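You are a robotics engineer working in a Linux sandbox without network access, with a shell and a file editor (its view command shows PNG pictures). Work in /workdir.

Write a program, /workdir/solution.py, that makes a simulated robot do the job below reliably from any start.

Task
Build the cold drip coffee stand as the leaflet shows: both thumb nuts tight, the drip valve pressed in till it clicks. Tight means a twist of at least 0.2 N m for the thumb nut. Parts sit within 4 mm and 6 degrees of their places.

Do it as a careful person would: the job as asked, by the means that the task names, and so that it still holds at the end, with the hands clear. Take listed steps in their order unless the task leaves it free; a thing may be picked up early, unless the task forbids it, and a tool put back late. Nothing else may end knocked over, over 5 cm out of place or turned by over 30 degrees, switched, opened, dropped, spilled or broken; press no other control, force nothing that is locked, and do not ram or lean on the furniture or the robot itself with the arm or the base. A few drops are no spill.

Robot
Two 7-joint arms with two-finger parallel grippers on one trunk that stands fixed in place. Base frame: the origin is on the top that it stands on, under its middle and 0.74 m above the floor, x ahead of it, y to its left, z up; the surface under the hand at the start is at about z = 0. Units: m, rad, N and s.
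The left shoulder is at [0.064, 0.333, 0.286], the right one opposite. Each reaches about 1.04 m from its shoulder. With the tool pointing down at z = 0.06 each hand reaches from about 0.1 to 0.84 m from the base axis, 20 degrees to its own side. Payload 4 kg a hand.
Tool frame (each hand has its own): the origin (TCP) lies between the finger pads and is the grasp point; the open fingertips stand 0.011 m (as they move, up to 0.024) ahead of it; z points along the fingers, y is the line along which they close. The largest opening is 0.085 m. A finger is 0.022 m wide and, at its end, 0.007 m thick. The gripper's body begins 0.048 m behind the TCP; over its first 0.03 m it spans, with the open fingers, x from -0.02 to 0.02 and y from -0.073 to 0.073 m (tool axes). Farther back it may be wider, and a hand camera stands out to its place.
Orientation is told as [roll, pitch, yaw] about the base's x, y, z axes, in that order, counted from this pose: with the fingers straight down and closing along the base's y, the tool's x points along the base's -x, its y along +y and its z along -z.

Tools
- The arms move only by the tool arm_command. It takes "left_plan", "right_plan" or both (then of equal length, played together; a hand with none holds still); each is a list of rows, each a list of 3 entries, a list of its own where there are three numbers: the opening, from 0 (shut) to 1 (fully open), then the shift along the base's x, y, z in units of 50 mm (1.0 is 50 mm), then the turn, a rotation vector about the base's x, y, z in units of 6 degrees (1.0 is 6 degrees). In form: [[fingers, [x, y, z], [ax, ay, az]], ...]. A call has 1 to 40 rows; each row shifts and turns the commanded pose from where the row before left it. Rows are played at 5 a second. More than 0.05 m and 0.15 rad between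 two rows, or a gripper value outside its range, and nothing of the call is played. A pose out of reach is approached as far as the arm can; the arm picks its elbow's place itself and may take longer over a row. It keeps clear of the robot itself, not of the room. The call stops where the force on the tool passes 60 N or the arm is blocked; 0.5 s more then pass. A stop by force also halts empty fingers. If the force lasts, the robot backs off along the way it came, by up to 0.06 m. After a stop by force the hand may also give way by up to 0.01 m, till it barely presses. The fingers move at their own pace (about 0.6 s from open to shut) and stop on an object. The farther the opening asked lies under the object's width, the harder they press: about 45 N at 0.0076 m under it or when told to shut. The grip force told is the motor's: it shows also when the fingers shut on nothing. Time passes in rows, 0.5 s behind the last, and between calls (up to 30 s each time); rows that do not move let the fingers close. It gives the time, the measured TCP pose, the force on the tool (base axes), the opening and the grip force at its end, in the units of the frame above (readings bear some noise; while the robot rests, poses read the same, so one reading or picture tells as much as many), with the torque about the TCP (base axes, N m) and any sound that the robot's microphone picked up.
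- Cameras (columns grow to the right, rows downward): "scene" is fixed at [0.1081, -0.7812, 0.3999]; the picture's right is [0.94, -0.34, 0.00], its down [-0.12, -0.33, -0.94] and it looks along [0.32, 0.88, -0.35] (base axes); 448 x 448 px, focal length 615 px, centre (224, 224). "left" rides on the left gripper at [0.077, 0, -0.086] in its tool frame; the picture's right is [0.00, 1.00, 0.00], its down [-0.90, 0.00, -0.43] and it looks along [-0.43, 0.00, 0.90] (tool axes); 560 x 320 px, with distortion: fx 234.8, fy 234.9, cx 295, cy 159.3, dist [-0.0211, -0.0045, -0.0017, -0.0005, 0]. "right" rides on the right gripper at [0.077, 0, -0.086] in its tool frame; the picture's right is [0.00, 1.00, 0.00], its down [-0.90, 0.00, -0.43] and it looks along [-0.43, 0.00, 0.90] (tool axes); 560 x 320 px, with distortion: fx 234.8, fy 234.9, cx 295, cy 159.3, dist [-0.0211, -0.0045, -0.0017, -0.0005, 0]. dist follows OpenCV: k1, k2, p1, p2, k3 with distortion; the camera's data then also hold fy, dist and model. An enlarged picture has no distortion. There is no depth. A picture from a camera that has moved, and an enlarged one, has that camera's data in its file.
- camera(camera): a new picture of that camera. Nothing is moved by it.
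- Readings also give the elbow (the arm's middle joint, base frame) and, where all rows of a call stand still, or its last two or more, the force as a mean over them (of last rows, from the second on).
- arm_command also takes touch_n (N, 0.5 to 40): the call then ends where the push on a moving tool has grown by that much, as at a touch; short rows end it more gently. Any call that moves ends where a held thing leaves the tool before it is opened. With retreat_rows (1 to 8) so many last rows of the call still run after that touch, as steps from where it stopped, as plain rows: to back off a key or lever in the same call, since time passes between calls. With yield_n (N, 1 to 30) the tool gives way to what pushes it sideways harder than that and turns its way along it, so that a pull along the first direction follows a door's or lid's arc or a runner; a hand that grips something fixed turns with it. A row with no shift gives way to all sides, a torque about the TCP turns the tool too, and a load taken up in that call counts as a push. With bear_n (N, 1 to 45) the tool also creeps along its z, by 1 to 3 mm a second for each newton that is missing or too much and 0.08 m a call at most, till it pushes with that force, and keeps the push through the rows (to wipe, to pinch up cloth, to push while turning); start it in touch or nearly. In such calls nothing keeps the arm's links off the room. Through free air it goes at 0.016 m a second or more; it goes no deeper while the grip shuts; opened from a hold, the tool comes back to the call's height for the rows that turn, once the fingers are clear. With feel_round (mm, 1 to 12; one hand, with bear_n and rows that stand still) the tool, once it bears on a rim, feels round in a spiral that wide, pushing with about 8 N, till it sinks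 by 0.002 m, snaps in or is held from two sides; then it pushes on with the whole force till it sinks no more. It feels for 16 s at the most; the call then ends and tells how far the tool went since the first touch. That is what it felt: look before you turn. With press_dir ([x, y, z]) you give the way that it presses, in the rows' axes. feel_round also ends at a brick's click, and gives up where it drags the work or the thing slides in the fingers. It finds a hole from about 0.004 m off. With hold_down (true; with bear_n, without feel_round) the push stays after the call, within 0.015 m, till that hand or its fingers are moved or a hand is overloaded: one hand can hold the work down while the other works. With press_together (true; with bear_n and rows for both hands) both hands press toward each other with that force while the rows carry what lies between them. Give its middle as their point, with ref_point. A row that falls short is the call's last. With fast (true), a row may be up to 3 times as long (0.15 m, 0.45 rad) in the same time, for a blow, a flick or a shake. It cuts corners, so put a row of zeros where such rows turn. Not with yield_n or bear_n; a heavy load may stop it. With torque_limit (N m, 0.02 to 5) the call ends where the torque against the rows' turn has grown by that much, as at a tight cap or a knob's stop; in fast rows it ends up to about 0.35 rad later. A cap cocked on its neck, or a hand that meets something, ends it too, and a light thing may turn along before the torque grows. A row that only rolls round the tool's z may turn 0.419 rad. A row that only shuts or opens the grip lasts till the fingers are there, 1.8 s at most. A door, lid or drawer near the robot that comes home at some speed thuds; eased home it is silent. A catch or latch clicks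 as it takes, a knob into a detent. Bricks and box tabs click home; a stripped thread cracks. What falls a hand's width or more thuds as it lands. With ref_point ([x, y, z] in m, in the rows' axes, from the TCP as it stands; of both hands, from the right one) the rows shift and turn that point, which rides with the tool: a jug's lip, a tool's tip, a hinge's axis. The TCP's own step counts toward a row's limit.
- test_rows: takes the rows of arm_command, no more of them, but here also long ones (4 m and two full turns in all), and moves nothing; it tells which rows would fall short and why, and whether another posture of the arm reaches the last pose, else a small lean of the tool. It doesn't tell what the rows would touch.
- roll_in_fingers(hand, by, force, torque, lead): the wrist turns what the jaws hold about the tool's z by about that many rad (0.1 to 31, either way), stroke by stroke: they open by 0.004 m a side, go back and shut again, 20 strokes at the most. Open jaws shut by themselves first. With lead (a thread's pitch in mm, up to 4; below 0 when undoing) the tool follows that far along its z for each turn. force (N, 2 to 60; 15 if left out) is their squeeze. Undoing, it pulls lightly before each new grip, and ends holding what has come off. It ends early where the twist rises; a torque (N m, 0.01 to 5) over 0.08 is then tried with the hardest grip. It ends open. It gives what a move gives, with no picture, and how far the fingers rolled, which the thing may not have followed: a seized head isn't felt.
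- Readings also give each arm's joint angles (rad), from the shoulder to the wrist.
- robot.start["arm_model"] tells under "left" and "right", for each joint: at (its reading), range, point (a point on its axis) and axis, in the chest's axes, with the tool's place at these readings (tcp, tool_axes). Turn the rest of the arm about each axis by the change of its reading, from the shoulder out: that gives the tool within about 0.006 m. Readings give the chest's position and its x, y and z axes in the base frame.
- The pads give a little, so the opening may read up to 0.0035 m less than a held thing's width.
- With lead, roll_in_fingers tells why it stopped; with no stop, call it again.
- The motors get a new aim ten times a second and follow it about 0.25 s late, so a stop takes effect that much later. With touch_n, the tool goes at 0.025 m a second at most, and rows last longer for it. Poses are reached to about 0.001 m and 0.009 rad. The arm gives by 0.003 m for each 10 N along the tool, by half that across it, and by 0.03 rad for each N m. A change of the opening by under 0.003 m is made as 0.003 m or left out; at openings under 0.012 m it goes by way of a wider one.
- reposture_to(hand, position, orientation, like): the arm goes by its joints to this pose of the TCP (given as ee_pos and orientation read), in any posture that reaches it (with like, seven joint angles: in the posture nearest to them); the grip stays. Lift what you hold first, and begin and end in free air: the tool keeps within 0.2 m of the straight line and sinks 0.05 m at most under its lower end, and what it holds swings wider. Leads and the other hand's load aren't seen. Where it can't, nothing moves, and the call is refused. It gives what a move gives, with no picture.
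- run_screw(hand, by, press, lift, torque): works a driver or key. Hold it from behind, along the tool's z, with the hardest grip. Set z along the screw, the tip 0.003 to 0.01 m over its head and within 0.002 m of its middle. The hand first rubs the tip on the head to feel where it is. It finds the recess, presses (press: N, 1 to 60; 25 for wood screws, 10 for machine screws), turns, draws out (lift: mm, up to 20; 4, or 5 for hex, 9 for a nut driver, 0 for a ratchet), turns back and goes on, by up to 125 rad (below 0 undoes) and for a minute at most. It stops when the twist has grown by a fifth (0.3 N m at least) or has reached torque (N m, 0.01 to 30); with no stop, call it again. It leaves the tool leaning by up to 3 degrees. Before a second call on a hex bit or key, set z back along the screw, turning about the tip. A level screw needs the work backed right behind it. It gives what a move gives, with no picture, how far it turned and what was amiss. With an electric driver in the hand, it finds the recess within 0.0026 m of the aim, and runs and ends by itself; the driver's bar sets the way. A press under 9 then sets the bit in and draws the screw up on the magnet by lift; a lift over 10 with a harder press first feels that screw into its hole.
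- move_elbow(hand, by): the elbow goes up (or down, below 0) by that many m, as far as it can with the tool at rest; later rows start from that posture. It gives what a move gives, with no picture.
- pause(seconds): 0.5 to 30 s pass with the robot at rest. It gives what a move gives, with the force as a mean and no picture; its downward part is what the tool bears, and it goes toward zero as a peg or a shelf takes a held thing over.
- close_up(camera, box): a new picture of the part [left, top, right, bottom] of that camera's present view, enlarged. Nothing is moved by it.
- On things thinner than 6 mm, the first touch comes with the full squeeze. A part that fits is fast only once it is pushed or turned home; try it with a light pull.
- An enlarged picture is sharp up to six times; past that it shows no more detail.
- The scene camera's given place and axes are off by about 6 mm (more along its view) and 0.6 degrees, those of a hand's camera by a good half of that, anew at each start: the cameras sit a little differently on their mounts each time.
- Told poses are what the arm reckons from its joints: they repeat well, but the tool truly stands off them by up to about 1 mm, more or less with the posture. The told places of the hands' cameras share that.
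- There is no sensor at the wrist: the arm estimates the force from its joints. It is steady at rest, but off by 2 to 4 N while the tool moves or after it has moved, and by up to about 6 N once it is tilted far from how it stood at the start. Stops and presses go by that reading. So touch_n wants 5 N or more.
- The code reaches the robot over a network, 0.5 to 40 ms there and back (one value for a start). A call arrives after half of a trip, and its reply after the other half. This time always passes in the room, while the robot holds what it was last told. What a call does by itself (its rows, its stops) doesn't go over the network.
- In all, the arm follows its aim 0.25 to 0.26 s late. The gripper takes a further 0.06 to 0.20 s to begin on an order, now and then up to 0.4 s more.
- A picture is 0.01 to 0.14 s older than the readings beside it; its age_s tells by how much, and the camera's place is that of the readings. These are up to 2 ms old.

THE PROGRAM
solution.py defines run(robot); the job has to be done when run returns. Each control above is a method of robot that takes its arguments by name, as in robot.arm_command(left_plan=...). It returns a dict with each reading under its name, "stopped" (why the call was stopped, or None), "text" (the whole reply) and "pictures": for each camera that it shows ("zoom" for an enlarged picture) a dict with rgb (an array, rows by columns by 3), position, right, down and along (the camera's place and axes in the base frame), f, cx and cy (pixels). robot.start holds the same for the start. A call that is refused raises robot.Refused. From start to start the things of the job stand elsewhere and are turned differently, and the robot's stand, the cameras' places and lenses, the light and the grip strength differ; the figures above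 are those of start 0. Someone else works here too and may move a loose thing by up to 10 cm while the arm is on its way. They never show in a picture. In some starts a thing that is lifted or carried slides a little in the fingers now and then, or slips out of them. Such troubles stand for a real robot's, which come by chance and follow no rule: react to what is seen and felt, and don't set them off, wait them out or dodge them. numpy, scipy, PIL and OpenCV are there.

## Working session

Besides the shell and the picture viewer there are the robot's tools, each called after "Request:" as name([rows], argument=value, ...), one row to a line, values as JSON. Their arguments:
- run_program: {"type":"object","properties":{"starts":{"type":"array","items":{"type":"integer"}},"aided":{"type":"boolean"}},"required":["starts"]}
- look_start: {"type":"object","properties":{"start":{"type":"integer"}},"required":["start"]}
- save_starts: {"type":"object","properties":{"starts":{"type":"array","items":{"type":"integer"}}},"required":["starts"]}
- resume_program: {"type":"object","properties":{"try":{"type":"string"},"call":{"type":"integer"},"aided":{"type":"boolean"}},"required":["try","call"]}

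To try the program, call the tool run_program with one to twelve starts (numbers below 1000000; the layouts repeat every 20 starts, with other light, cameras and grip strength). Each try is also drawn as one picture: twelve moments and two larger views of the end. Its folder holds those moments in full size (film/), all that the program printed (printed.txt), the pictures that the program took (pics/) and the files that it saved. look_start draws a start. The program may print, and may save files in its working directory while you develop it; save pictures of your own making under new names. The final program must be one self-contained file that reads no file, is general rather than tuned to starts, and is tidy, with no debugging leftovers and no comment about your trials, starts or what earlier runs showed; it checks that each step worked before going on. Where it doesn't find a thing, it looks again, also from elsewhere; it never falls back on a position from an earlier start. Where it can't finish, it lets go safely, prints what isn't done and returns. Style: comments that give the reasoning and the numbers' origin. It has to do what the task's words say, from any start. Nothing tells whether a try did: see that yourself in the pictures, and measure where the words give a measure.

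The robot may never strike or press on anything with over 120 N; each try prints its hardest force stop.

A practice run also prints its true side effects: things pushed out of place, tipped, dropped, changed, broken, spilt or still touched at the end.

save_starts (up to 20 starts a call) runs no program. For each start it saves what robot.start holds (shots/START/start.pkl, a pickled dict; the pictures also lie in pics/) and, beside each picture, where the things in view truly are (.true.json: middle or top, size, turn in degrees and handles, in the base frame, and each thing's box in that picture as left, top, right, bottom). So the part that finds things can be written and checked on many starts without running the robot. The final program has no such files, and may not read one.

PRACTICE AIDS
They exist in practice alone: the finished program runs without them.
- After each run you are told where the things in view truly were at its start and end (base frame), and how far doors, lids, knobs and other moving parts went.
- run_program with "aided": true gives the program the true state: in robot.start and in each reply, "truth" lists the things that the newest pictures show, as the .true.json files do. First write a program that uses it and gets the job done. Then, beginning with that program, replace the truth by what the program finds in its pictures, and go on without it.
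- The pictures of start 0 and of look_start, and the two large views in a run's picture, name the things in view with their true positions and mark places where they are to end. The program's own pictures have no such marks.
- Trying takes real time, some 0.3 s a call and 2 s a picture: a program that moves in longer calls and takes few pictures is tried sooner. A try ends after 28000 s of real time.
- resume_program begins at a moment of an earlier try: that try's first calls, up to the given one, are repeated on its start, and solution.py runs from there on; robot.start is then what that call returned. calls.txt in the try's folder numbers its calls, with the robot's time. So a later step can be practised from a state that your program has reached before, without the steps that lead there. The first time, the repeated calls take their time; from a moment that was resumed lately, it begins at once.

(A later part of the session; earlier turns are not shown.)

```bash
cd /workdir; cat src/d_motion.py src/e_plan.py
```

```text
# ----------------------------------------------------------------------------
# Moving an arm
# ----------------------------------------------------------------------------

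# What is fixed, from pictures of the room and with some centimetres to spare: the post that stands
# between the arms, the wall to the left and, from the table's far edge, the wall ahead with its shelf.
POST = [cylinder(50, 0, 75), box(-125, 80, -35, 35, 60, 135), bar((0, 0, 100), (-400, 0, 1000), radius=28)]
POST_GUARD = bar((-65, 0, 250), (-400, 0, 1000), radius=88)     # the robot itself keeps about this far off it
SIDE_WALL = box(-300, 1000, 770, 900, 0, 1200)
FAR_WALL = [box(-10, 150, -1000, 1000, 0, 1200), box(-170, 0, -1000, 250, 555, 780),
            box(-85, 0, -1000, 250, 450, 560)]
NEAREST_EDGE = 0.70     # a table that holds the kit with the leaflet behind it is at least this deep
ROW_SHIFT, ROW_TURN = 0.045, 0.135      # a tenth under what one row may do
LINK_RADIUS = 0.055


def steps_between(A, B, shift, turn):
    """Poses on the straight way from A (left out) to B."""
    d, w = B[:3, 3] - A[:3, 3], turn_between(A, B)
    n = int(max(1, np.ceil(np.linalg.norm(d) / shift), np.ceil(np.linalg.norm(w) / turn)))
    return [frame(A[:3, 3] + d * k / n, rot_of(w * k / n) @ A[:3, :3]) for k in range(1, n + 1)]


class Outline:
    """Points on the hand, and on what it carries, to test poses with."""

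    _skins = {}

    def __init__(self, width, load=None):
        key = round(width, 3)
        if key not in self._skins:
            self._skins[key] = [np.vstack([s.skin() for s in solids(key)])
                                for solids in (hand_solids, finger_solids)]
        self.body, self.fingers = self._skins[key]
        self.points = np.vstack(self._skins[key] + ([] if load is None else [load]))


class Arm:
    def __init__(self, robot, name):
        self.robot, self.name = robot, name
        self.chain = Chain(robot.start, name)
        self.side = 1 if name == "left" else -1
        self.home = tool_pose((0.37, self.side * 0.62, 0.40), -self.side * 90 * DEG)     # out of the other's way
        self.other, self.room, self.sounds = None, [], []
        self.load, self.hold = None, None       # the part in the fingers, and how it is held
        self.read(robot.start)
        self.aim = self.pose            # rows count from the commanded pose
        self.opening = self.width
        self.camera = Camera(self, robot.start["pictures"][name])

    def read(self, reply):
        def get(key):
            return np.array(reply[f"{self.name}_{key}"], float)

        turn = Rotation.from_euler("xyz", get("orientation")).as_matrix()
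        pose = frame(get("ee_pos"), turn @ FINGERS_DOWN)
        if self.load:
            self.load.pose = pose @ inverse(self.pose) @ self.load.pose
        self.pose = pose
        self.width = float(get("gripper_width"))
        self.force, self.torque = get("wrist_force"), get("ft_torque")
        if reply.get("heard"):
            self.sounds.append(str(reply["heard"]))
        self.elbow = get("elbow")
        self.angles = get("joint angles") * self.chain.signs
        return reply

    def solids(self):
        """This arm as it stands, for the other arm to keep clear of."""
        wrist = self.pose[:3, 3] - self.chain.hand * self.pose[:3, 2]
        joints = np.array([self.chain.shoulder, self.elbow, wrist]) / MM
        links = [bar(a, b, radius=60) for a, b in zip(joints, joints[1:])]
        return links + [self.foot(), cylinder(100, -370, 25).moved(self.pose)]

    def hand_screens(self, T):
        hand = finger_solids(self.width) + [s for s in hand_solids(self.width) if s.high[2] > -0.07]
        return [s.moved(T) for s in hand]

    def screens(self):
        """What of the robot can stand between this hand's camera and the table."""
        return self.hand_screens(self.pose) + self.solids()[:3] + self.other.solids() + POST

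    def foot(self):
        x, y, z = self.chain.shoulder / MM
        return cylinder(52, 0, z + 50, x, y)

    def link_gap(self, T, solids, most):
        """Clearance of the arm's links, at this pose of the tool, from the solids."""
        elbow = self.chain.forward(self.chain.angles(T))[1]
        wrist = T[:3, 3] - self.chain.hand * T[:3, 2]
        axis = unit(np.cross(T[:3, 2], elbow - wrist))      # the wrist's housing bulges along its axis
        links = np.vstack([np.linspace(wrist + 0.08 * T[:3, 2], wrist, 4), np.linspace(wrist, elbow, 10),
                           np.linspace(elbow, self.chain.shoulder, 12)[:-3],
                           wrist + 0.02 * axis, wrist - 0.02 * axis])
        return gap_between(links, solids, most + LINK_RADIUS) - LINK_RADIUS

    def gap(self, T, outline, solids, most=0.03):
        """Clearance of hand and arm at this pose from the solids, the room and the robot."""
        solids = solids + self.room + self.other.solids()
        most = min(most, apply(T, outline.body)[:, 2].min())
        most = gap_between(apply(T, outline.points), solids + [self.foot()], most)
        return self.link_gap(T, solids, most) if most > 0 else most

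    def slack(self, T):
        """How far the nearest joint is from its end at this pose; below 0 it is out of reach."""
        a = self.chain.angles(T)
        if np.linalg.norm(self.chain.forward(a)[0][:3, 3] - T[:3, 3]) > 1e-4:
            return -1.0
        return self.chain.slack(a)

    def play(self, poses, opening=None, still=0, **options):
        """Sends the poses as rows, and `still` rows of rest after them."""
        if opening is not None:
            self.opening = float(np.clip(opening, 0, FULL_OPEN))
        grip = min(1.0, self.opening / FULL_OPEN)
        poses = list(poses)
        poses += [poses[-1] if poses else self.aim] * still
        for first in range(0, len(poses), 40):
            rows = []
            for T in poses[first:first + 40]:
                rows.append([grip, ((T[:3, 3] - self.aim[:3, 3]) / 0.05).tolist(),
                             (turn_between(self.aim, T) / (6 * DEG)).tolist()])
                self.aim = T
            reply = self.read(self.robot.arm_command(**{self.name + "_plan": rows}, **options))
            # Poses are reached to 1 mm and 0.009 rad. After a stop, or well short of a pose
            # out of reach, the next rows count from where the tool is.
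            cut_short = reply["stopped"] or ("out of reach" in reply["text"] and self.off(self.aim, 4 * MM, 0.03))
            if cut_short:
                note("short", (self.aim[:3, 3] - self.pose[:3, 3]) / MM, reply["stopped"])
                self.aim = self.pose
            self.check_load(reply)
            if cut_short:
                break
        return reply

    def check_load(self, reply):
        """The opening reads up to 3.5 mm under a held thing's width; less than that is a slip."""
        if self.load and (self.width < self.hold.width - 4.5 * MM or "left the tool" in str(reply["stopped"])):
            self.lose_load()

    def lose_load(self):
        part, self.load = self.load, None
        part.pose = NOWHERE
        raise Slip(f"the {part.kind.name} has slipped in the fingers")

    def straighten(self):
        """The arm lets its elbow drift sideways. This puts it back on top, where the planning has it."""
        planned = self.chain.angles(self.aim)
        orientation = Rotation.from_matrix(self.aim[:3, :3] @ FINGERS_DOWN).as_euler("xyz")
        note("posture", self.name, self.angles, planned[[1, 6]], (self.elbow - self.chain.forward(planned)[1]) / MM)
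        with contextlib.suppress(self.robot.Refused):
            # With the upper arm about upright, the elbow's height does not settle the joints.
            if abs(self.angles[2]) > 0.25 and abs(planned[1]) > 0.25 and planned[1] * self.angles[1] > 0:
                self.check_load(self.read(self.robot.move_elbow(hand=self.name, by=0.3)))
                note("   elbow", self.angles, (self.elbow - self.chain.forward(planned)[1]) / MM, (self.pose[:3, 3] - self.aim[:3, 3]) / MM)
        with contextlib.suppress(self.robot.Refused):
            if abs(self.angles[2]) > 0.35:
                self.check_load(self.read(self.robot.reposture_to(
                    hand=self.name, position=self.aim[:3, 3].tolist(), orientation=orientation.tolist(),
                    like=(planned * self.chain.signs).tolist())))
                note("   repost", self.angles, (self.elbow - self.chain.forward(planned)[1]) / MM, (self.pose[:3, 3] - self.aim[:3, 3]) / MM)
        self.aim = self.pose

    def off(self, T, shift, turn):
        return (np.linalg.norm(T[:3, 3] - self.pose[:3, 3]) > shift
                or np.linalg.norm(turn_between(self.pose, T)) > turn)

    def line(self, T, opening=None, speed=0.15, still=0, **options):
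        """Straight to T at this speed (m/s; rows are played at 5 a second)."""
        poses = steps_between(self.aim, T, min(speed / 5, ROW_SHIFT), ROW_TURN)
        return self.play(poses, opening, still, **options)

    def settle(self, T):
        """Through free air to a pose close by, making up for what the arm falls short."""
        for _ in range(3):
            self.aim = self.pose
            self.line(T, speed=0.05, still=2)
            note("settle", (self.pose[:3, 3] - T[:3, 3]) / MM, turn_between(T, self.pose) / DEG)
            if not self.off(T, 0.3 * MM, 0.2 * DEG):
                return

    def grip(self, opening):
        return self.play([], opening, still=2)

    def rise(self, T, height, inward):
        """Joint angles on the way up from T and in toward the shoulder, giving way where a joint would end."""
        low, high = self.chain.limits()
        low[:6], high[:6], low[6], high[6] = low[:6] + 0.08, high[:6] - 0.08, -9, 9
        first = self.chain.angles(T)
        low, high = np.minimum(low, first), np.maximum(high, first)
        shift = UP * (height - T[2, 3]) + inward * unit((self.chain.shoulder - T[:3, 3]) * [1, 1, 0])
        way = np.array([self.chain.angles(shifted(T, k * shift))
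                        for k in np.linspace(0, 1, int(np.ceil(np.linalg.norm(shift) / 0.02)) + 1)])
        return np.clip(np.unwrap(way, axis=0), low, high)

    def route(self, start, goal, outline, solids, deck, spare=0.02):
        """A clear way to the goal: up, across above the deck's height, and down; the lowest that will do."""
        ends = start, goal
        aloft = solids + [box(0, 800, -800, 800, -100, deck / MM - 20)]

        def clear(way, near, need):
            return all(self.gap(self.chain.forward(a)[0], outline, near, need + MM) >= need for a in way)

        @functools.cache
        def leg(end, height, inward):
            way = self.rise(ends[end], height, inward)
            # Where the hand is close to something already, it must not come closer.
            need = min(self.gap(ends[end], outline, solids) - 2 * MM, spare / 2)
            return way if clear(way[1:], solids, max(need, -MM / 2) if end else need) else None

        tops = [{(max(z, T[2, 3]), inward) for z in (0, *np.arange(0.22, 0.55, 0.06)) for inward in (0, 0.12)}
                for T in ends]
        for up, down in sorted(itertools.product(*tops), key=lambda pair: np.sum(pair)):
            out, back = leg(0, *up), leg(1, *down)
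            if out is None or back is None:
                continue
            if start is self.aim:
                # The last joint cannot pass its ends: count it from where it really stands.
                out[:, 6] += 2 * np.pi * np.round((self.angles[6] - out[0, 6]) / (2 * np.pi))
            change = np.abs(back[-1] - out[-1]) @ [0.6, 0.7, 0, 0.6, 0.4, 0.4, 0.15]
            across = np.linspace(out[-1], back[-1], int(change / 0.015) + 3)[1:-1]
            if clear(across[::6], aloft, spare) and clear(across, aloft, spare):
                return [[self.chain.forward(a)[0] for a in way] for way in (out, across, back[::-1])]
        return None

    def follow(self, legs, opening=None):
        """Plays a route in rows as long as they may be, with the corners kept."""
        poses = [self.aim]
        for leg in legs:
            for k, T in enumerate(leg):
                if k + 1 == len(leg) or len(steps_between(poses[-1], leg[k + 1], ROW_SHIFT, ROW_TURN)) > 1:
                    poses += steps_between(poses[-1], T, ROW_SHIFT, ROW_TURN)
        return self.play(poses[1:], opening, still=2)


# ----------------------------------------------------------------------------
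# Choosing how to hold a part
# ----------------------------------------------------------------------------

DECK = 0.14         # nothing that stands loose on the table is higher


@dataclasses.dataclass(eq=False)
class Hold:
    """The tool's pose in a part's frame, and the openings with which the fingers come, hold and leave.

    A hold that is not `final` only serves to move the part on the table.
    """

    grip: np.ndarray
    opening: float
    width: float
    release: float
    final: bool

    def tool(self, pose, spin):
        return pose @ frame(rot=rot_z(spin)) @ self.grip


def holds(width, height, depth, tilts, asides=(0,), spare=20, loose=10, final=True):
    """Holds at these tilts, in mm and degrees.

    The pads meet the part `width` apart, at `height` on its axis (or aside of that, toward where
    the hand leans), `depth` behind the fingertips. They come `spare` wider and leave `loose` wider.
    """
    found = []
    for tilt, aside in itertools.product(tilts, asides):
        T = tool_pose((-aside * np.copysign(MM, tilt), 0, height * MM), 0, tilt * DEG)
        T = shifted(T, (depth * MM - fingertip(width * MM)) * T[:3, 2])
        found.append(Hold(T, (width + spare) * MM, width * MM, (width + loose) * MM, final))
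    return found


def sleeve_holds(height, tilts):
    """On a lying sleeve, the fingertips' corners leave the pads only a few mm of depth."""
    return holds(19, height, 14, tilts) + [hold for depth, tilt in ((3, 60), (4.5, 72), (0.5, 45), (1.5, 60), (6, 90))
                                           for hold in holds(19, height, depth, (tilt, -tilt), final=False)]


def beaker_holds(height, depth):
    return (holds(55, height, depth, (0, 15, -15, 30, -30, 45, -45))
            + holds(55, height, 11, (60, -60, -70, 90, -90), final=False) + holds(55, 32, 11, (135, -135, 180), final=False))


# In the order of preference. A long sleeve is held aslant, so that the rod passes the palm; the tips
# stay above what a lid's flange or the valve's head comes to bear on. The steepest holds are for
# parts that lie on their side, and those past 90 degrees for parts that are upside down.
HOLDS = {
    LONG: sleeve_holds(104, (45, 55, 38, -65, -75)),
    SHORT: sleeve_holds(69, (45, 35, 55, 20, -65)),
    JUG: (holds(58, 45, 9, (0, 20, -20, 35, -35, 50, -50), spare=16, loose=7)
          + holds(58, 45, 11, (-62, 90, -90), spare=16, loose=7, final=False)),
    SHELF: (holds(56, 6, 4.5, (0, 10, -10, 20, -20, 30, -30), (0, 20, -20), spare=14)
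            + holds(56, 6, 4.5, (0,), (45, -45, 70, -70), spare=14, final=False)
            + holds(56, 6, 0.5, (20, -20), (0, 45, -45, 70, -70), spare=14, final=False)
            + holds(56, 6, -2.5, (35, -35), (0, 45, -45, 70, -70), spare=14, final=False)),
    CUP: beaker_holds(55, 10),
    FILTER: (holds(12, 40, 4, (0,), loose=3.5) + holds(12, 39, 6, (25, -25, 40, -40), final=False)
             + holds(12, 31.4, 1.5, (-70, -77), final=False) + holds(12, 31.4, 0, (-70, -63), final=False)
             + holds(12, 38, 3, (112, -112, 92, -92), final=False)),
    CUP_LID: (holds(55, 11.5, 3, (0, 15, -15, 28, -28)) + holds(55, 11.5, 1, (42, -42), final=False)
              + holds(55, 11, 6, (90, -90), final=False) + holds(55, 5.7, 0, (135, -135), (-7.8,), final=False)
              + holds(55, 11, 2, (180,), final=False)),
    NUT: (holds(27, 10, 6, (0,)) + holds(27, 10.5, 2.5, (20, -20, 30, -30, 40, -40), final=False)
          + holds(27, 9.5, 6, (90, -90), final=False) + holds(27, 4.8, 0, (135, -135), (-4.4,), final=False)
          + holds(27, 9.5, 2.5, (180,), final=False)),
    TANK: beaker_holds(86, 11),
    VALVE: (holds(22, 115, 6, (20, -20)) + holds(22, 116.5, 5, (35, -35)) + holds(22, 115, 6, (0,))
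            + holds(22, 117.5, 3, (50, -50)) + holds(22, 117.5, 4.5, (65, -65)) + holds(22, 117.5, 1.5, (50, -50))
            + holds(22, 112, 6, (86, -86), final=False)),
}
HOLDS[TANK_LID] = HOLDS[CUP_LID]
# Shut fingers with their lowest edge, which is 11 mm off their middle, 3 mm over the middle of the valve's head.
PRESSES = [hold for tilt in (15, -15, 30, -30, 45, -45)
           for hold in holds(0, 125 + 11 * abs(np.sin(tilt * DEG)), 0, (tilt,), (-11 * np.cos(tilt * DEG),), 0, 0)]


class Stance:
    """A pose of the tool at a part, the pose straight above from which it comes, and how roomy it is."""

    def __init__(self, pose, above, merit):
        self.pose, self.above, self.merit = pose, above, merit


def is_workable(T):
    """Whether the jaws close about level, with the fingers pointing downward."""
    return abs(T[2, 1]) < 0.3 and T[2, 2] < -0.2


def clearance(arm, T, outline, fingers, part, solids):
    """Least gap of the hand from the solids. The fingers may be at the part, and just above what it stands on."""
    tips = apply(T, fingers)
    lowest = tips[:, 2].min()
    if lowest < 1 * MM:
        return 0.0
    beside = [s for s in solids if s.high[2] > lowest - 0.3 * MM
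              and np.linalg.norm(s.pose[:2, 3] - part.pose[:2, 3]) > 3 * MM]
    gap = gap_between(tips, beside)
    gap = gap_between(apply(T, outline.body), solids, gap)
    # The hand is true to the part that it holds, so that 4 mm from it are as good as 12 from others.
    gap = min(gap, 3 * gap_between(apply(T, outline.body), part.solids()))
    return arm.link_gap(T, solids, arm.gap(T, outline, [], gap)) if gap > 0 else gap


def best_stance(arm, hold, part, solids, lift, opening, better_than):
    """The heading with most room, if the hand comes down on the part by `lift` or more. Merit 1 is ample."""
    outline = Outline(opening)
    fingers = np.vstack([outline.fingers, Outline(hold.width).fingers])
    loaded = Outline(hold.width, apply(inverse(hold.grip), part.kind.skin))
    options = []
    for spin in np.arange(0, 360, 10 if part.kind.round else 180) * DEG:
        T = hold.tool(part.pose, spin)
        if not is_workable(T):
            continue
        rise = max(lift, DECK + 5 * MM - apply(T, outline.points)[:, 2].min())
        way = [shifted(T, UP * z) for z in np.linspace(0, rise, int(rise / 0.05) + 2)]
        slack = min(arm.slack(way[k]) for k in (0, len(way) // 2, -1))
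        options.append((slack, way))
    best = None
    for slack, way in sorted(options, key=lambda option: -option[0]):
        merit = min(1.0, slack / 0.2)
        for T in way:
            if merit > better_than:
                merit = min(merit, clearance(arm, T, outline, fingers, part, solids) / (12 * MM))
        if merit > better_than and arm.route(arm.home, way[-1], loaded, solids, DECK):
            best, better_than = Stance(way[0], way[-1], merit), merit
    return best
```

```bash
cd /workdir; cat src/f_task.py src/g_steps.py
```

```text
# ----------------------------------------------------------------------------
# The table: what stands where, and getting about over it
# ----------------------------------------------------------------------------

KIT = (SHELF, SHELF, LONG, LONG, SHORT, SHORT, TANK, CUP, NUT, NUT, VALVE, CUP_LID, TANK_LID, FILTER, JUG)
# What a part rests in as the kit is laid out, in the part's own frame; these stay where they are.
HOLDERS = {LONG: [cylinder(32, -10, 0), cylinder(4, 0, 20)], VALVE: [cylinder(40, -5, 27)],
           SHELF: [box(-51, -39, -45, 45, -12, 0), box(39, 51, -45, 45, -12, 0), box(-39, 39, -49, 49, -12, -5)]}
HOLDERS[SHORT] = HOLDERS[LONG]
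SURE = 0.27         # a thing that is there scores well above this, and a look-alike well below


def viewpoint(arm, target, distance, heading, tilt):
    """The tool's pose that shows the target in the middle of what the fingers leave free."""
    T = tool_pose((0, 0, 0), heading, tilt)
    ray = tool_pose((0, 0, 0), heading, tilt + 10 * DEG)[:3, 2]
    return shifted(T, target - distance * ray - apply(T, arm.camera.mount[:3, 3]))


class Bench:
    def __init__(self, robot):
        self.robot = robot
        self.arms = [Arm(robot, name) for name in HANDS]
        self.arms[0].other, self.arms[1].other = self.arms[::-1]
        self.base, self.leaflet, self.table = None, None, TABLE
        self.loose, self.fitted, self.holders = [], [], []
        self.place_wall(NEAREST_EDGE)
        # The height that things of unknown place may have: at first, that of the rods.
        self.deck = (ROD_TOP + 12) * MM

    def place_wall(self, edge):
        self.edge = edge
        self.room = [SIDE_WALL, POST_GUARD, *POST] + [s.moved(standing(edge, 0)) for s in FAR_WALL]
        for arm in self.arms:
            arm.room = self.room

    def stand(self):
        return [self.base] + self.fitted

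    def top(self):
        return max(s.high[2] for s in solids_of(self.stand()))

    def things(self):
        return [t for t in (self.base, self.leaflet) if t] + self.fitted + self.loose

    def screens(self, *without):
        return solids_of(t for t in self.things() if t not in without)

    def solids(self, *without):
        return self.screens(*without) + self.holders

    def travel(self, arm, goal, opening=None):
        """Takes the tool, and what it holds, to the goal through free air."""
        if opening is not None and opening < arm.width - 3 * MM:
            arm.grip(opening)
        outline = Outline(arm.width if opening is None else opening,
                          arm.load and apply(inverse(arm.pose), arm.load.skin()))
        for _ in range(4):
            arm.aim = arm.pose
            routes = (arm.route(arm.aim, end, outline, self.solids(arm.load), self.deck, spare)
                      for spare in (0.02, 0.008, 0.0) for end in (goal, arm.home)
                      if end is goal or arm.off(end, 0.02, 0.2))
            legs = next(filter(None, routes), None)
            if legs is None:
                break
            reply = arm.follow(legs, opening)
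            if reply["stopped"]:
                raise Trouble(f"the {arm.name} arm was stopped on its way: {reply['stopped']}")
            arm.straighten()
            if not arm.off(goal, 4 * MM, 0.03):
                return
        raise NoWay(f"the {arm.name} arm finds no way")

    def park(self, arm):
        if arm.off(arm.home, 0.02, 0.2):
            self.travel(arm, arm.home)

    def views_from(self, arm, poses, points=None, margin=15 * MM):
        """Pictures from those of the poses at which the open hand has room."""
        self.park(arm.other)
        outline, views = Outline(FULL_OPEN), []
        for T in poses:
            if (arm.slack(T) > 0.05 and arm.gap(T, outline, self.solids()) > 0.02
                    and arm.route(arm.home, T, outline, self.solids(), self.deck)):
                with contextlib.suppress(NoWay):
                    self.travel(arm, T, FULL_OPEN)
                    views.append(arm.camera.look(points, margin))
        return views

    def look_round(self, thing, *others, margin=15 * MM):
        """Two close pictures of the thing and those others, from directions that show most of the thing."""
        middle, screens = thing.middle(), self.screens(thing)
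        points, views = np.vstack([t.skin() for t in (thing, *others)]), []
        for arm in sorted((a for a in self.arms if not a.load), key=lambda a: np.linalg.norm(a.pose[:3, 3] - middle)):
            poses = [viewpoint(arm, middle, 0.33, heading * DEG, tilt * DEG)
                     for heading in range(0, 360, 30) for tilt in (30, 15, -5)]
            shown = [(len(arm.camera.foresee(T).contour([thing], screens)[0]), T) for T in poses if arm.slack(T) > 0.1]
            for _, T in sorted(shown, key=lambda option: -option[0]):
                ray = unit(apply(T, arm.camera.mount[:3, 3]) - middle)
                if len(views) < 2 and all(ray @ unit(v.pose[:3, 3] - middle) < np.cos(35 * DEG) for v in views):
                    views += self.views_from(arm, [T], points, margin)
            if len(views) == 2:
                break
        return views

    def sweeps(self):
        """For each free hand four views of its half of the table, from other places each time."""
        height = max(0.38, self.top() + 0.06) if self.base else 0.38
        for dx, dy, turn in ((0, 0, 90), (0.07, -0.06, 130), (-0.04, 0.08, 50)):
            seen = {}
            for arm in self.arms:
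                poses = [tool_pose((min(x + dx, self.edge - 0.28), arm.side * (y + dy) + 0.02, height),
                                   -arm.side * turn * DEG, -8 * DEG)
                         for x, y in ((0.24, 0.50), (0.46, 0.46), (0.46, 0.18), (0.24, 0.12))]
                seen[arm] = [] if arm.load else self.views_from(arm, poses)
            yield seen

    def find_wall(self):
        """Looks ahead, on both sides of the leaflet, for where the table meets the wall."""
        views = []
        for arm in self.arms:
            views += self.views_from(arm, [tool_pose((0.45, arm.side * 0.5 + 0.02, 0.36), 0, 30 * DEG)])
        if views:
            self.place_wall(max(NEAREST_EDGE, far_edge(views)))
        note("edge", self.edge, views)

    def calibrate(self, arm):
        """Looks at the base from above on four sides and aslant from two; failing that, from between these."""
        middle, views = self.base.pose[:3, 3] + UP * 0.13, []
        sights = [(k * 90, -12, 0.33) for k in range(4)] + [(90, 28, 0.40), (270, 28, 0.40)]
        for heading in yaw_of(self.base.pose) + np.array([0, 45 * DEG]):
            poses = [viewpoint(arm, middle, distance, heading + turn * DEG, tilt * DEG)
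                     for turn, tilt, distance in sights]
            views += self.views_from(arm, sorted(poses, key=lambda T: arm.chain.angles(T)[6]), self.base.skin())
            if arm.camera.calibrate(views, self.base, []):
                return
        raise Trouble(f"the {arm.name} camera does not make out the base")

    def sightings(self, views, kind, rests, known, riders=()):
        """Where one more thing of this kind may be, the likeliest first. A rest is a posture and the ground under it."""
        fixed = [arm.foot() for arm in self.arms] + self.room
        found = [pair for rest in rests for pair in detect(views, kind, *rest, known, fixed, riders)]
        return sorted(found, key=lambda pair: -pair[0])

    def seek(self, views, kind, known, riders=()):
        """One more thing of this kind that stands as it was laid out, if the views leave no doubt."""
        found = self.sightings(views, kind, [(frame(UP * kind.rest), self.table)], known, riders)
        note("detect", kind.name, [(round(s, 2), (t.middle() / MM).round().tolist()) for s, t in found[:2]])
        return next((thing for sure, thing in found if sure > SURE), None)

    def survey(self):
        """Finds the wall and the base, calibrates the cameras on the base, and finds all else."""
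        self.base = None
        for arm in sorted(self.arms, key=lambda arm: -abs(arm.pose[1, 3])):
            arm.camera.error = np.eye(4)
            arm.straighten()
            self.park(arm)
        self.find_wall()
        seen, missing = {arm: [] for arm in self.arms}, BASE
        for sweep in self.sweeps():
            for arm in self.arms:
                seen[arm] += sweep[arm]
            views = sum(seen.values(), [])
            if not self.base:
                self.table = table_top(views)
                self.base = self.seek(views, BASE, [])
                if not self.base:
                    continue
                for arm in self.arms[::-1]:
                    self.calibrate(arm)
                    for view in seen[arm]:
                        view.pose = view.pose @ arm.camera.error
            found = []
            for missing in (LEAFLET, *KIT):
                found.append(self.seek(views, missing, [self.base] + found))
                if not found[-1]:
                    break
            else:
                self.leaflet, *self.loose = found
                self.holders = [s.moved(t.pose) for t in self.loose if t.pose[2, 3] > 0
                                for s in HOLDERS.get(t.kind, [])]
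                self.deck = DECK
                return
        raise Trouble(f"the {missing.name} is nowhere to be seen")

    def move_stand(self, moved):
        for thing in self.stand():
            thing.pose = moved @ thing.pose

    def follow_stand(self, views):
        """Finds the stand, even if it has been moved; tells whether it is seen."""
        stand = self.stand()
        found = track(views, stand, self.screens(*stand), self.base.ways(1.5 * MM), self.base.ways(10 * MM),
                      self.base.middle())
        note("follow", found.support, found.points, (found.moved @ self.base.pose - self.base.pose)[:2, 3] / MM)
        if found.bears_out(self.base):
            self.move_stand(found.moved)
            return True
        riders = [Thing(t.kind, inverse(self.base.pose) @ t.pose) for t in self.fitted]
        base = self.seek(views, BASE, [self.leaflet], riders=riders)
        if base:
            self.move_stand(base.pose @ inverse(self.base.pose))
        return bool(base)

    def still_there(self, views, thing):
        found = refine(views, [thing], self.screens(thing), thing.ways(1.5 * MM), thing.middle())
        note("there", thing.kind.name, found.support, found.points)
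        if found.bears_out(thing):
            thing.pose = found.moved @ thing.pose
        return found.bears_out(thing)

    def recover(self, views, thing, known):
        """Seeks a thing in any posture, on the table and on the stand, and looks closely at the likeliest places."""
        kind, before, tried = thing.kind, thing.pose, []
        grounds = [self.table] + [t.solids()[0] for t in self.stand() if t.kind in (BASE, SHELF)]
        rests = [(frame(UP * kind.rest), self.table)] * bool(kind.rest) + list(itertools.product(kind.postures, grounds))
        for sure, hint in self.sightings(views, kind, rests, known):
            near = hint.middle()
            if sure > SURE / 3 and len(tried) < 3 and all(np.linalg.norm(near - other) > 0.04 for other in tried):
                tried.append(near)
                thing.pose = hint.pose
                close = self.look_round(thing, margin=30 * MM) or views
                pose = examine(close, kind, rests, near, solids_of(known))
                note("hint", kind.name, sure, near / MM, lean_of(hint.pose) / DEG, pose is not None and lean_of(pose) / DEG)
                note("recover", kind.name, Fit(np.eye(4)) if pose is None else refine(close, [Thing(kind, pose)], solids_of(known), thing.ways(0.1 * MM), near), close, [Thing(kind, hint.pose if pose is None else pose)], solids_of(known))
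                if pose is not None:
                    thing.pose = pose
                    return True
        thing.pose = before
        return False

    def review(self, suspect=None):
        """Looks the table over for things that have fallen or been moved; with a hand full, only for the stand.

        The suspect is sought anew in any case. A thing that shows nowhere else may just be hidden where it was.
        """
        views, missing = [], [self.base]
        for sweep in self.sweeps():
            views += sum(sweep.values(), [])
            if not self.follow_stand(views):
                self.deck = self.top() + 12 * MM
                continue
            self.deck = DECK
            if any(arm.load for arm in self.arms):
                return
            missing = [t for t in self.loose if t is suspect or not self.still_there(views, t)]
            for thing in list(missing):
                if self.recover(views, thing, [t for t in self.things() if t not in missing]):
                    missing.remove(thing)
            if not missing:
                return
        for thing in missing:
            if thing is self.base or thing.pose is NOWHERE:
                raise Trouble(f"the {thing.kind.name} is nowhere to be seen")


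# ----------------------------------------------------------------------------
# The leaflet's steps, and which hand does them how
# ----------------------------------------------------------------------------

class Step:
    """A part's place, in mm: `x` along the base and its underside at `z`.

    It goes into, or over, a rim of this radius that a part of the kind `into` has at the height
    `mouth`. It comes to bear `proud` above its place, if it is to be screwed or pressed home.
    """

    def __init__(self, kind, x, z, into, mouth, radius, proud=0):
        self.kind, self.into, self.mouth = kind, into, mouth * MM
        self.place, self.bears = frame((x * MM, 0, z * MM)), (z + proud) * MM
        self.rims = np.vstack([ring(radius, mouth - z, at)[:, :3] for at in (RODS if kind is SHELF else [0])])


LOWER = PLATE_TOP + 120 + 10        # the shelves' upper faces: sleeve and shelf on what is below
UPPER = LOWER + 85 + 10
CUP_TOP, TANK_TOP = LOWER - FOOT + 68, UPPER - FOOT + 101

STEPS = [*(Step(LONG, x, PLATE_TOP, BASE, ROD_TOP, 4) for x in RODS),
         Step(JUG, 0, RECESS_FLOOR, BASE, PLATE_TOP, 31),
         Step(SHELF, 0, LOWER - 10, BASE, ROD_TOP, 4),
         Step(CUP, 0, LOWER - FOOT, SHELF, LOWER, 21.5),
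         Step(FILTER, 0, LOWER - FOOT + FLOOR, CUP, CUP_TOP, 25),
         Step(CUP_LID, 0, CUP_TOP - 7, CUP, CUP_TOP, 25),
         *(Step(SHORT, x, LOWER, BASE, ROD_TOP, 4) for x in RODS),
         Step(SHELF, 0, UPPER - 10, BASE, ROD_TOP, 4),
         *(Step(NUT, x, UPPER, BASE, ROD_TOP, 4, proud=6.2) for x in RODS),
         Step(TANK, 0, UPPER - FOOT, SHELF, UPPER, 21.5),
         Step(TANK_LID, 0, TANK_TOP - 7, TANK, TANK_TOP, 25),
         Step(VALVE, 0, UPPER - FOOT + 4, TANK_LID, TANK_TOP + 8, 8, proud=1.4)]
AMPLE = 0.75        # a merit beyond which more room is not worth seeking


class Move:
    """One hand taking one part from one stance to another; a final move ends on the stand."""

    def __init__(self, arm, hold, part, goal, pick, put, final):
        self.arm, self.hold, self.part, self.goal = arm, hold, part, goal
        self.pick, self.put, self.final = pick, put, final
        self.merit = min(pick.merit, put.merit)


class Planner(Bench):
    def __init__(self, robot):
        super().__init__(robot)
        self.snags = collections.Counter()      # for each hand and hold: how often it has failed in this step

    def host(self, step):
        return [t for t in self.stand() if t.kind is step.into][-1]

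    def goal(self, step):
        """Where the part is to bear. What it goes into has play of its own."""
        goal = self.base.pose @ step.place
        goal[2, 3] = step.bears
        if step.into is not BASE:
            goal[:2, 3] = self.host(step).pose[:2, 3]
        return goal

    @staticmethod
    @contextlib.contextmanager
    def parked(arm):
        """Lets the arm count as parked while the other's moves are planned."""
        kept = arm.pose, arm.elbow
        arm.pose, arm.elbow = arm.home, arm.chain.forward(arm.chain.angles(arm.home))[1]
        yield
        arm.pose, arm.elbow = kept

    def headroom(self, thing):
        """How far a thing has to rise to be free: off its peg, or over the top of the stand."""
        on_stand = self.base.solids()[0].distance(thing.middle() * [1, 1, 0]) < 1 * MM
        return self.top() + 0.025 - thing.skin()[:, 2].min() if on_stand else 0.04

    def hands_for(self, thing, hold):
        """The nearer hand first, but none that has failed twice with this hold."""
        return sorted((arm for arm in self.arms if self.snags[arm, hold] < 2),
                      key=lambda arm: -arm.side * (thing.pose[1, 3] - 0.03))

    def plan(self, parts, goals, final, least=0.1, without=()):
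        """The roomiest way to bring one of the parts to one of the goals; the first with enough room will do."""
        kind, best = parts[0].kind, None
        carriers = [arm for arm in self.arms if arm.load in parts]
        for hold in [arm.hold for arm in carriers] or HOLDS[kind]:
            ends = [Thing(kind, goal) for goal in goals if (hold.final or not final)
                    and any(is_workable(hold.tool(goal, spin)) for spin in (0, np.pi))]
            for part in parts if ends else []:
                solids = self.solids(part, *without)
                for arm in carriers or self.hands_for(part, hold):
                    with self.parked(arm.other):
                        pick = (Stance(arm.aim, arm.aim, 1.0) if carriers
                                else best_stance(arm, hold, part, solids, self.headroom(part), hold.opening, least))
                        for end in ends if pick else []:
                            put = best_stance(arm, hold, end, solids, self.headroom(end), hold.release, least)
                            if put:
                                best = Move(arm, hold, part, end.pose, pick, put, final)
                                least = best.merit
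                                if least >= min(AMPLE, pick.merit):
                                    break
            if least >= AMPLE:
                break
        return best

    def plan_work(self, part, choices):
        """The roomiest way to bring a hand to one of these holds on a part that stays where it is."""
        best, least = None, 0.1
        for hold, arm in ((hold, arm) for hold in choices for arm in self.hands_for(part, hold)):
            with self.parked(arm.other):
                stance = least < AMPLE and best_stance(arm, hold, part, self.solids(part), 0.035, hold.opening, least)
            if stance:
                best, least = Move(arm, hold, part, part.pose, stance, stance, True), stance.merit
        if not best:
            raise Trouble(f"no hand finds room at the {part.kind.name}")
        return best

    def free_spots(self, part, posture):
        """Poses at up to 8 spots on the table with room round them, those that both arms reach best first."""
        points = np.mgrid[0.2:0.6:0.02, -0.5:0.58:0.02, 0.005:0.006].reshape(3, -1).T
        room = np.min([np.minimum(s.filled().distance(points), s.filled().distance(points + UP * 0.06))
                       for s in self.solids(part) + self.room], axis=0)
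        room -= np.linalg.norm(apply(posture, part.kind.skin)[:, :2], axis=1).max()
        merit = np.minimum(room, 0.06) - 0.15 * np.linalg.norm(points[:, :2] - [0.38, 0.03], axis=1)
        merit[(room < 0.02) | (np.linalg.norm(points - part.middle() * [1, 1, 0], axis=1) < 0.05)] = -np.inf
        yaws = (0, 90, 180, 270) if is_lying(posture) else (0,) if part.kind.round else (0, 90, 45, 135)
        found = []
        while merit.max() > -np.inf and len(found) < 8 * len(yaws):
            point = points[merit.argmax()]
            merit[np.linalg.norm(points - point, axis=1) < 0.09] = -np.inf
            found += [standing(*point[:2], 0, yaw * DEG) @ posture for yaw in yaws]
        return found

    def plan_aside(self, part):
        """A move to any free spot: upright if a hold allows it, else on its side, else upside down."""
        moves = (self.plan([part], self.free_spots(part, posture), False) for posture in part.kind.postures)
        return next(filter(None, moves), None)

    def plan_toward(self, parts, goals, final):
        """A move to one of the goals or, where that has little room, to a spot from which it has more."""
        best = self.plan(parts, goals, final)
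        if best and best.merit >= 0.25:
            return best
        least = max(0.1, 1.5 * best.merit if best else 0)
        for part in parts:
            postures = part.kind.postures
            for spot in self.free_spots(part, postures[0] if final else postures[1]):
                onward = self.plan([Thing(part.kind, spot)], goals, final, least, [part])
                move = onward and self.plan([part], [spot], False, least)
                if move:
                    best, least = move, min(move.merit, onward.merit)
                    if least >= 0.5:
                        return best
        return best

    def plan_righting(self, part):
        """A move that stands a fallen part up, or lays it where that can be done, or at least elsewhere."""
        choices = [part.pose]
        if part.kind in (LONG, SHORT):      # a sleeve is the same from either end
            choices.append(part.pose @ frame(UP * part.kind.height, rot_y(np.pi)))
        spots = self.free_spots(part, part.kind.postures[0])
        for planner, part.pose in itertools.product((self.plan, self.plan_toward), choices):
            move = planner([part], spots, False)
            if move and (move.merit >= 0.25 or planner != self.plan):
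                return move
        return self.plan_aside(part)

    def lead(self, step):
        """The move that does the step, or else one that brings its part nearer to that.

        A fallen part is first stood up, since only then is its pose known well enough to fit it.
        The valve cannot stand, but has a funnel to guide it.
        """
        held = [arm.load for arm in self.arms if arm.load]
        parts = held or [t for t in self.loose if t.kind is step.kind]
        ready = [t for t in parts if t.kind is step.kind and (held or is_upright(t.pose) or t.kind is VALVE)]
        move = ready and self.plan_toward(ready, [self.goal(step)], True)
        if held:
            return move or self.plan_aside(held[0])
        return move or next(filter(None, (self.plan_righting(t) for t in parts if t not in ready)), None)

    def make_way(self, step):
        """A move that takes away a part which keeps the hands from doing the step."""
        places = np.array([self.goal(step)[:2, 3]] + [t.middle()[:2] for t in self.loose if t.kind is step.kind])
        distance = {t: np.linalg.norm(places - t.middle()[:2], axis=1).min() for t in self.loose if t.kind is not step.kind}
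        near = sorted((t for t in distance if distance[t] < 0.2), key=distance.get)[:4]
        loose = self.loose
        for count in range(1, len(near) + 1):
            self.loose = [t for t in loose if t not in near[:count]]
            helps, self.loose = self.lead(step), loose
            if helps:
                return next(filter(None, map(self.plan_aside, near[count - 1::-1])), None)
        return None

    def next_move(self, step):
        move = self.lead(step) or not any(arm.load for arm in self.arms) and self.make_way(step)
        if not move:
            raise Trouble(f"no hand finds room to fit the {step.kind.name}")
        return move
```

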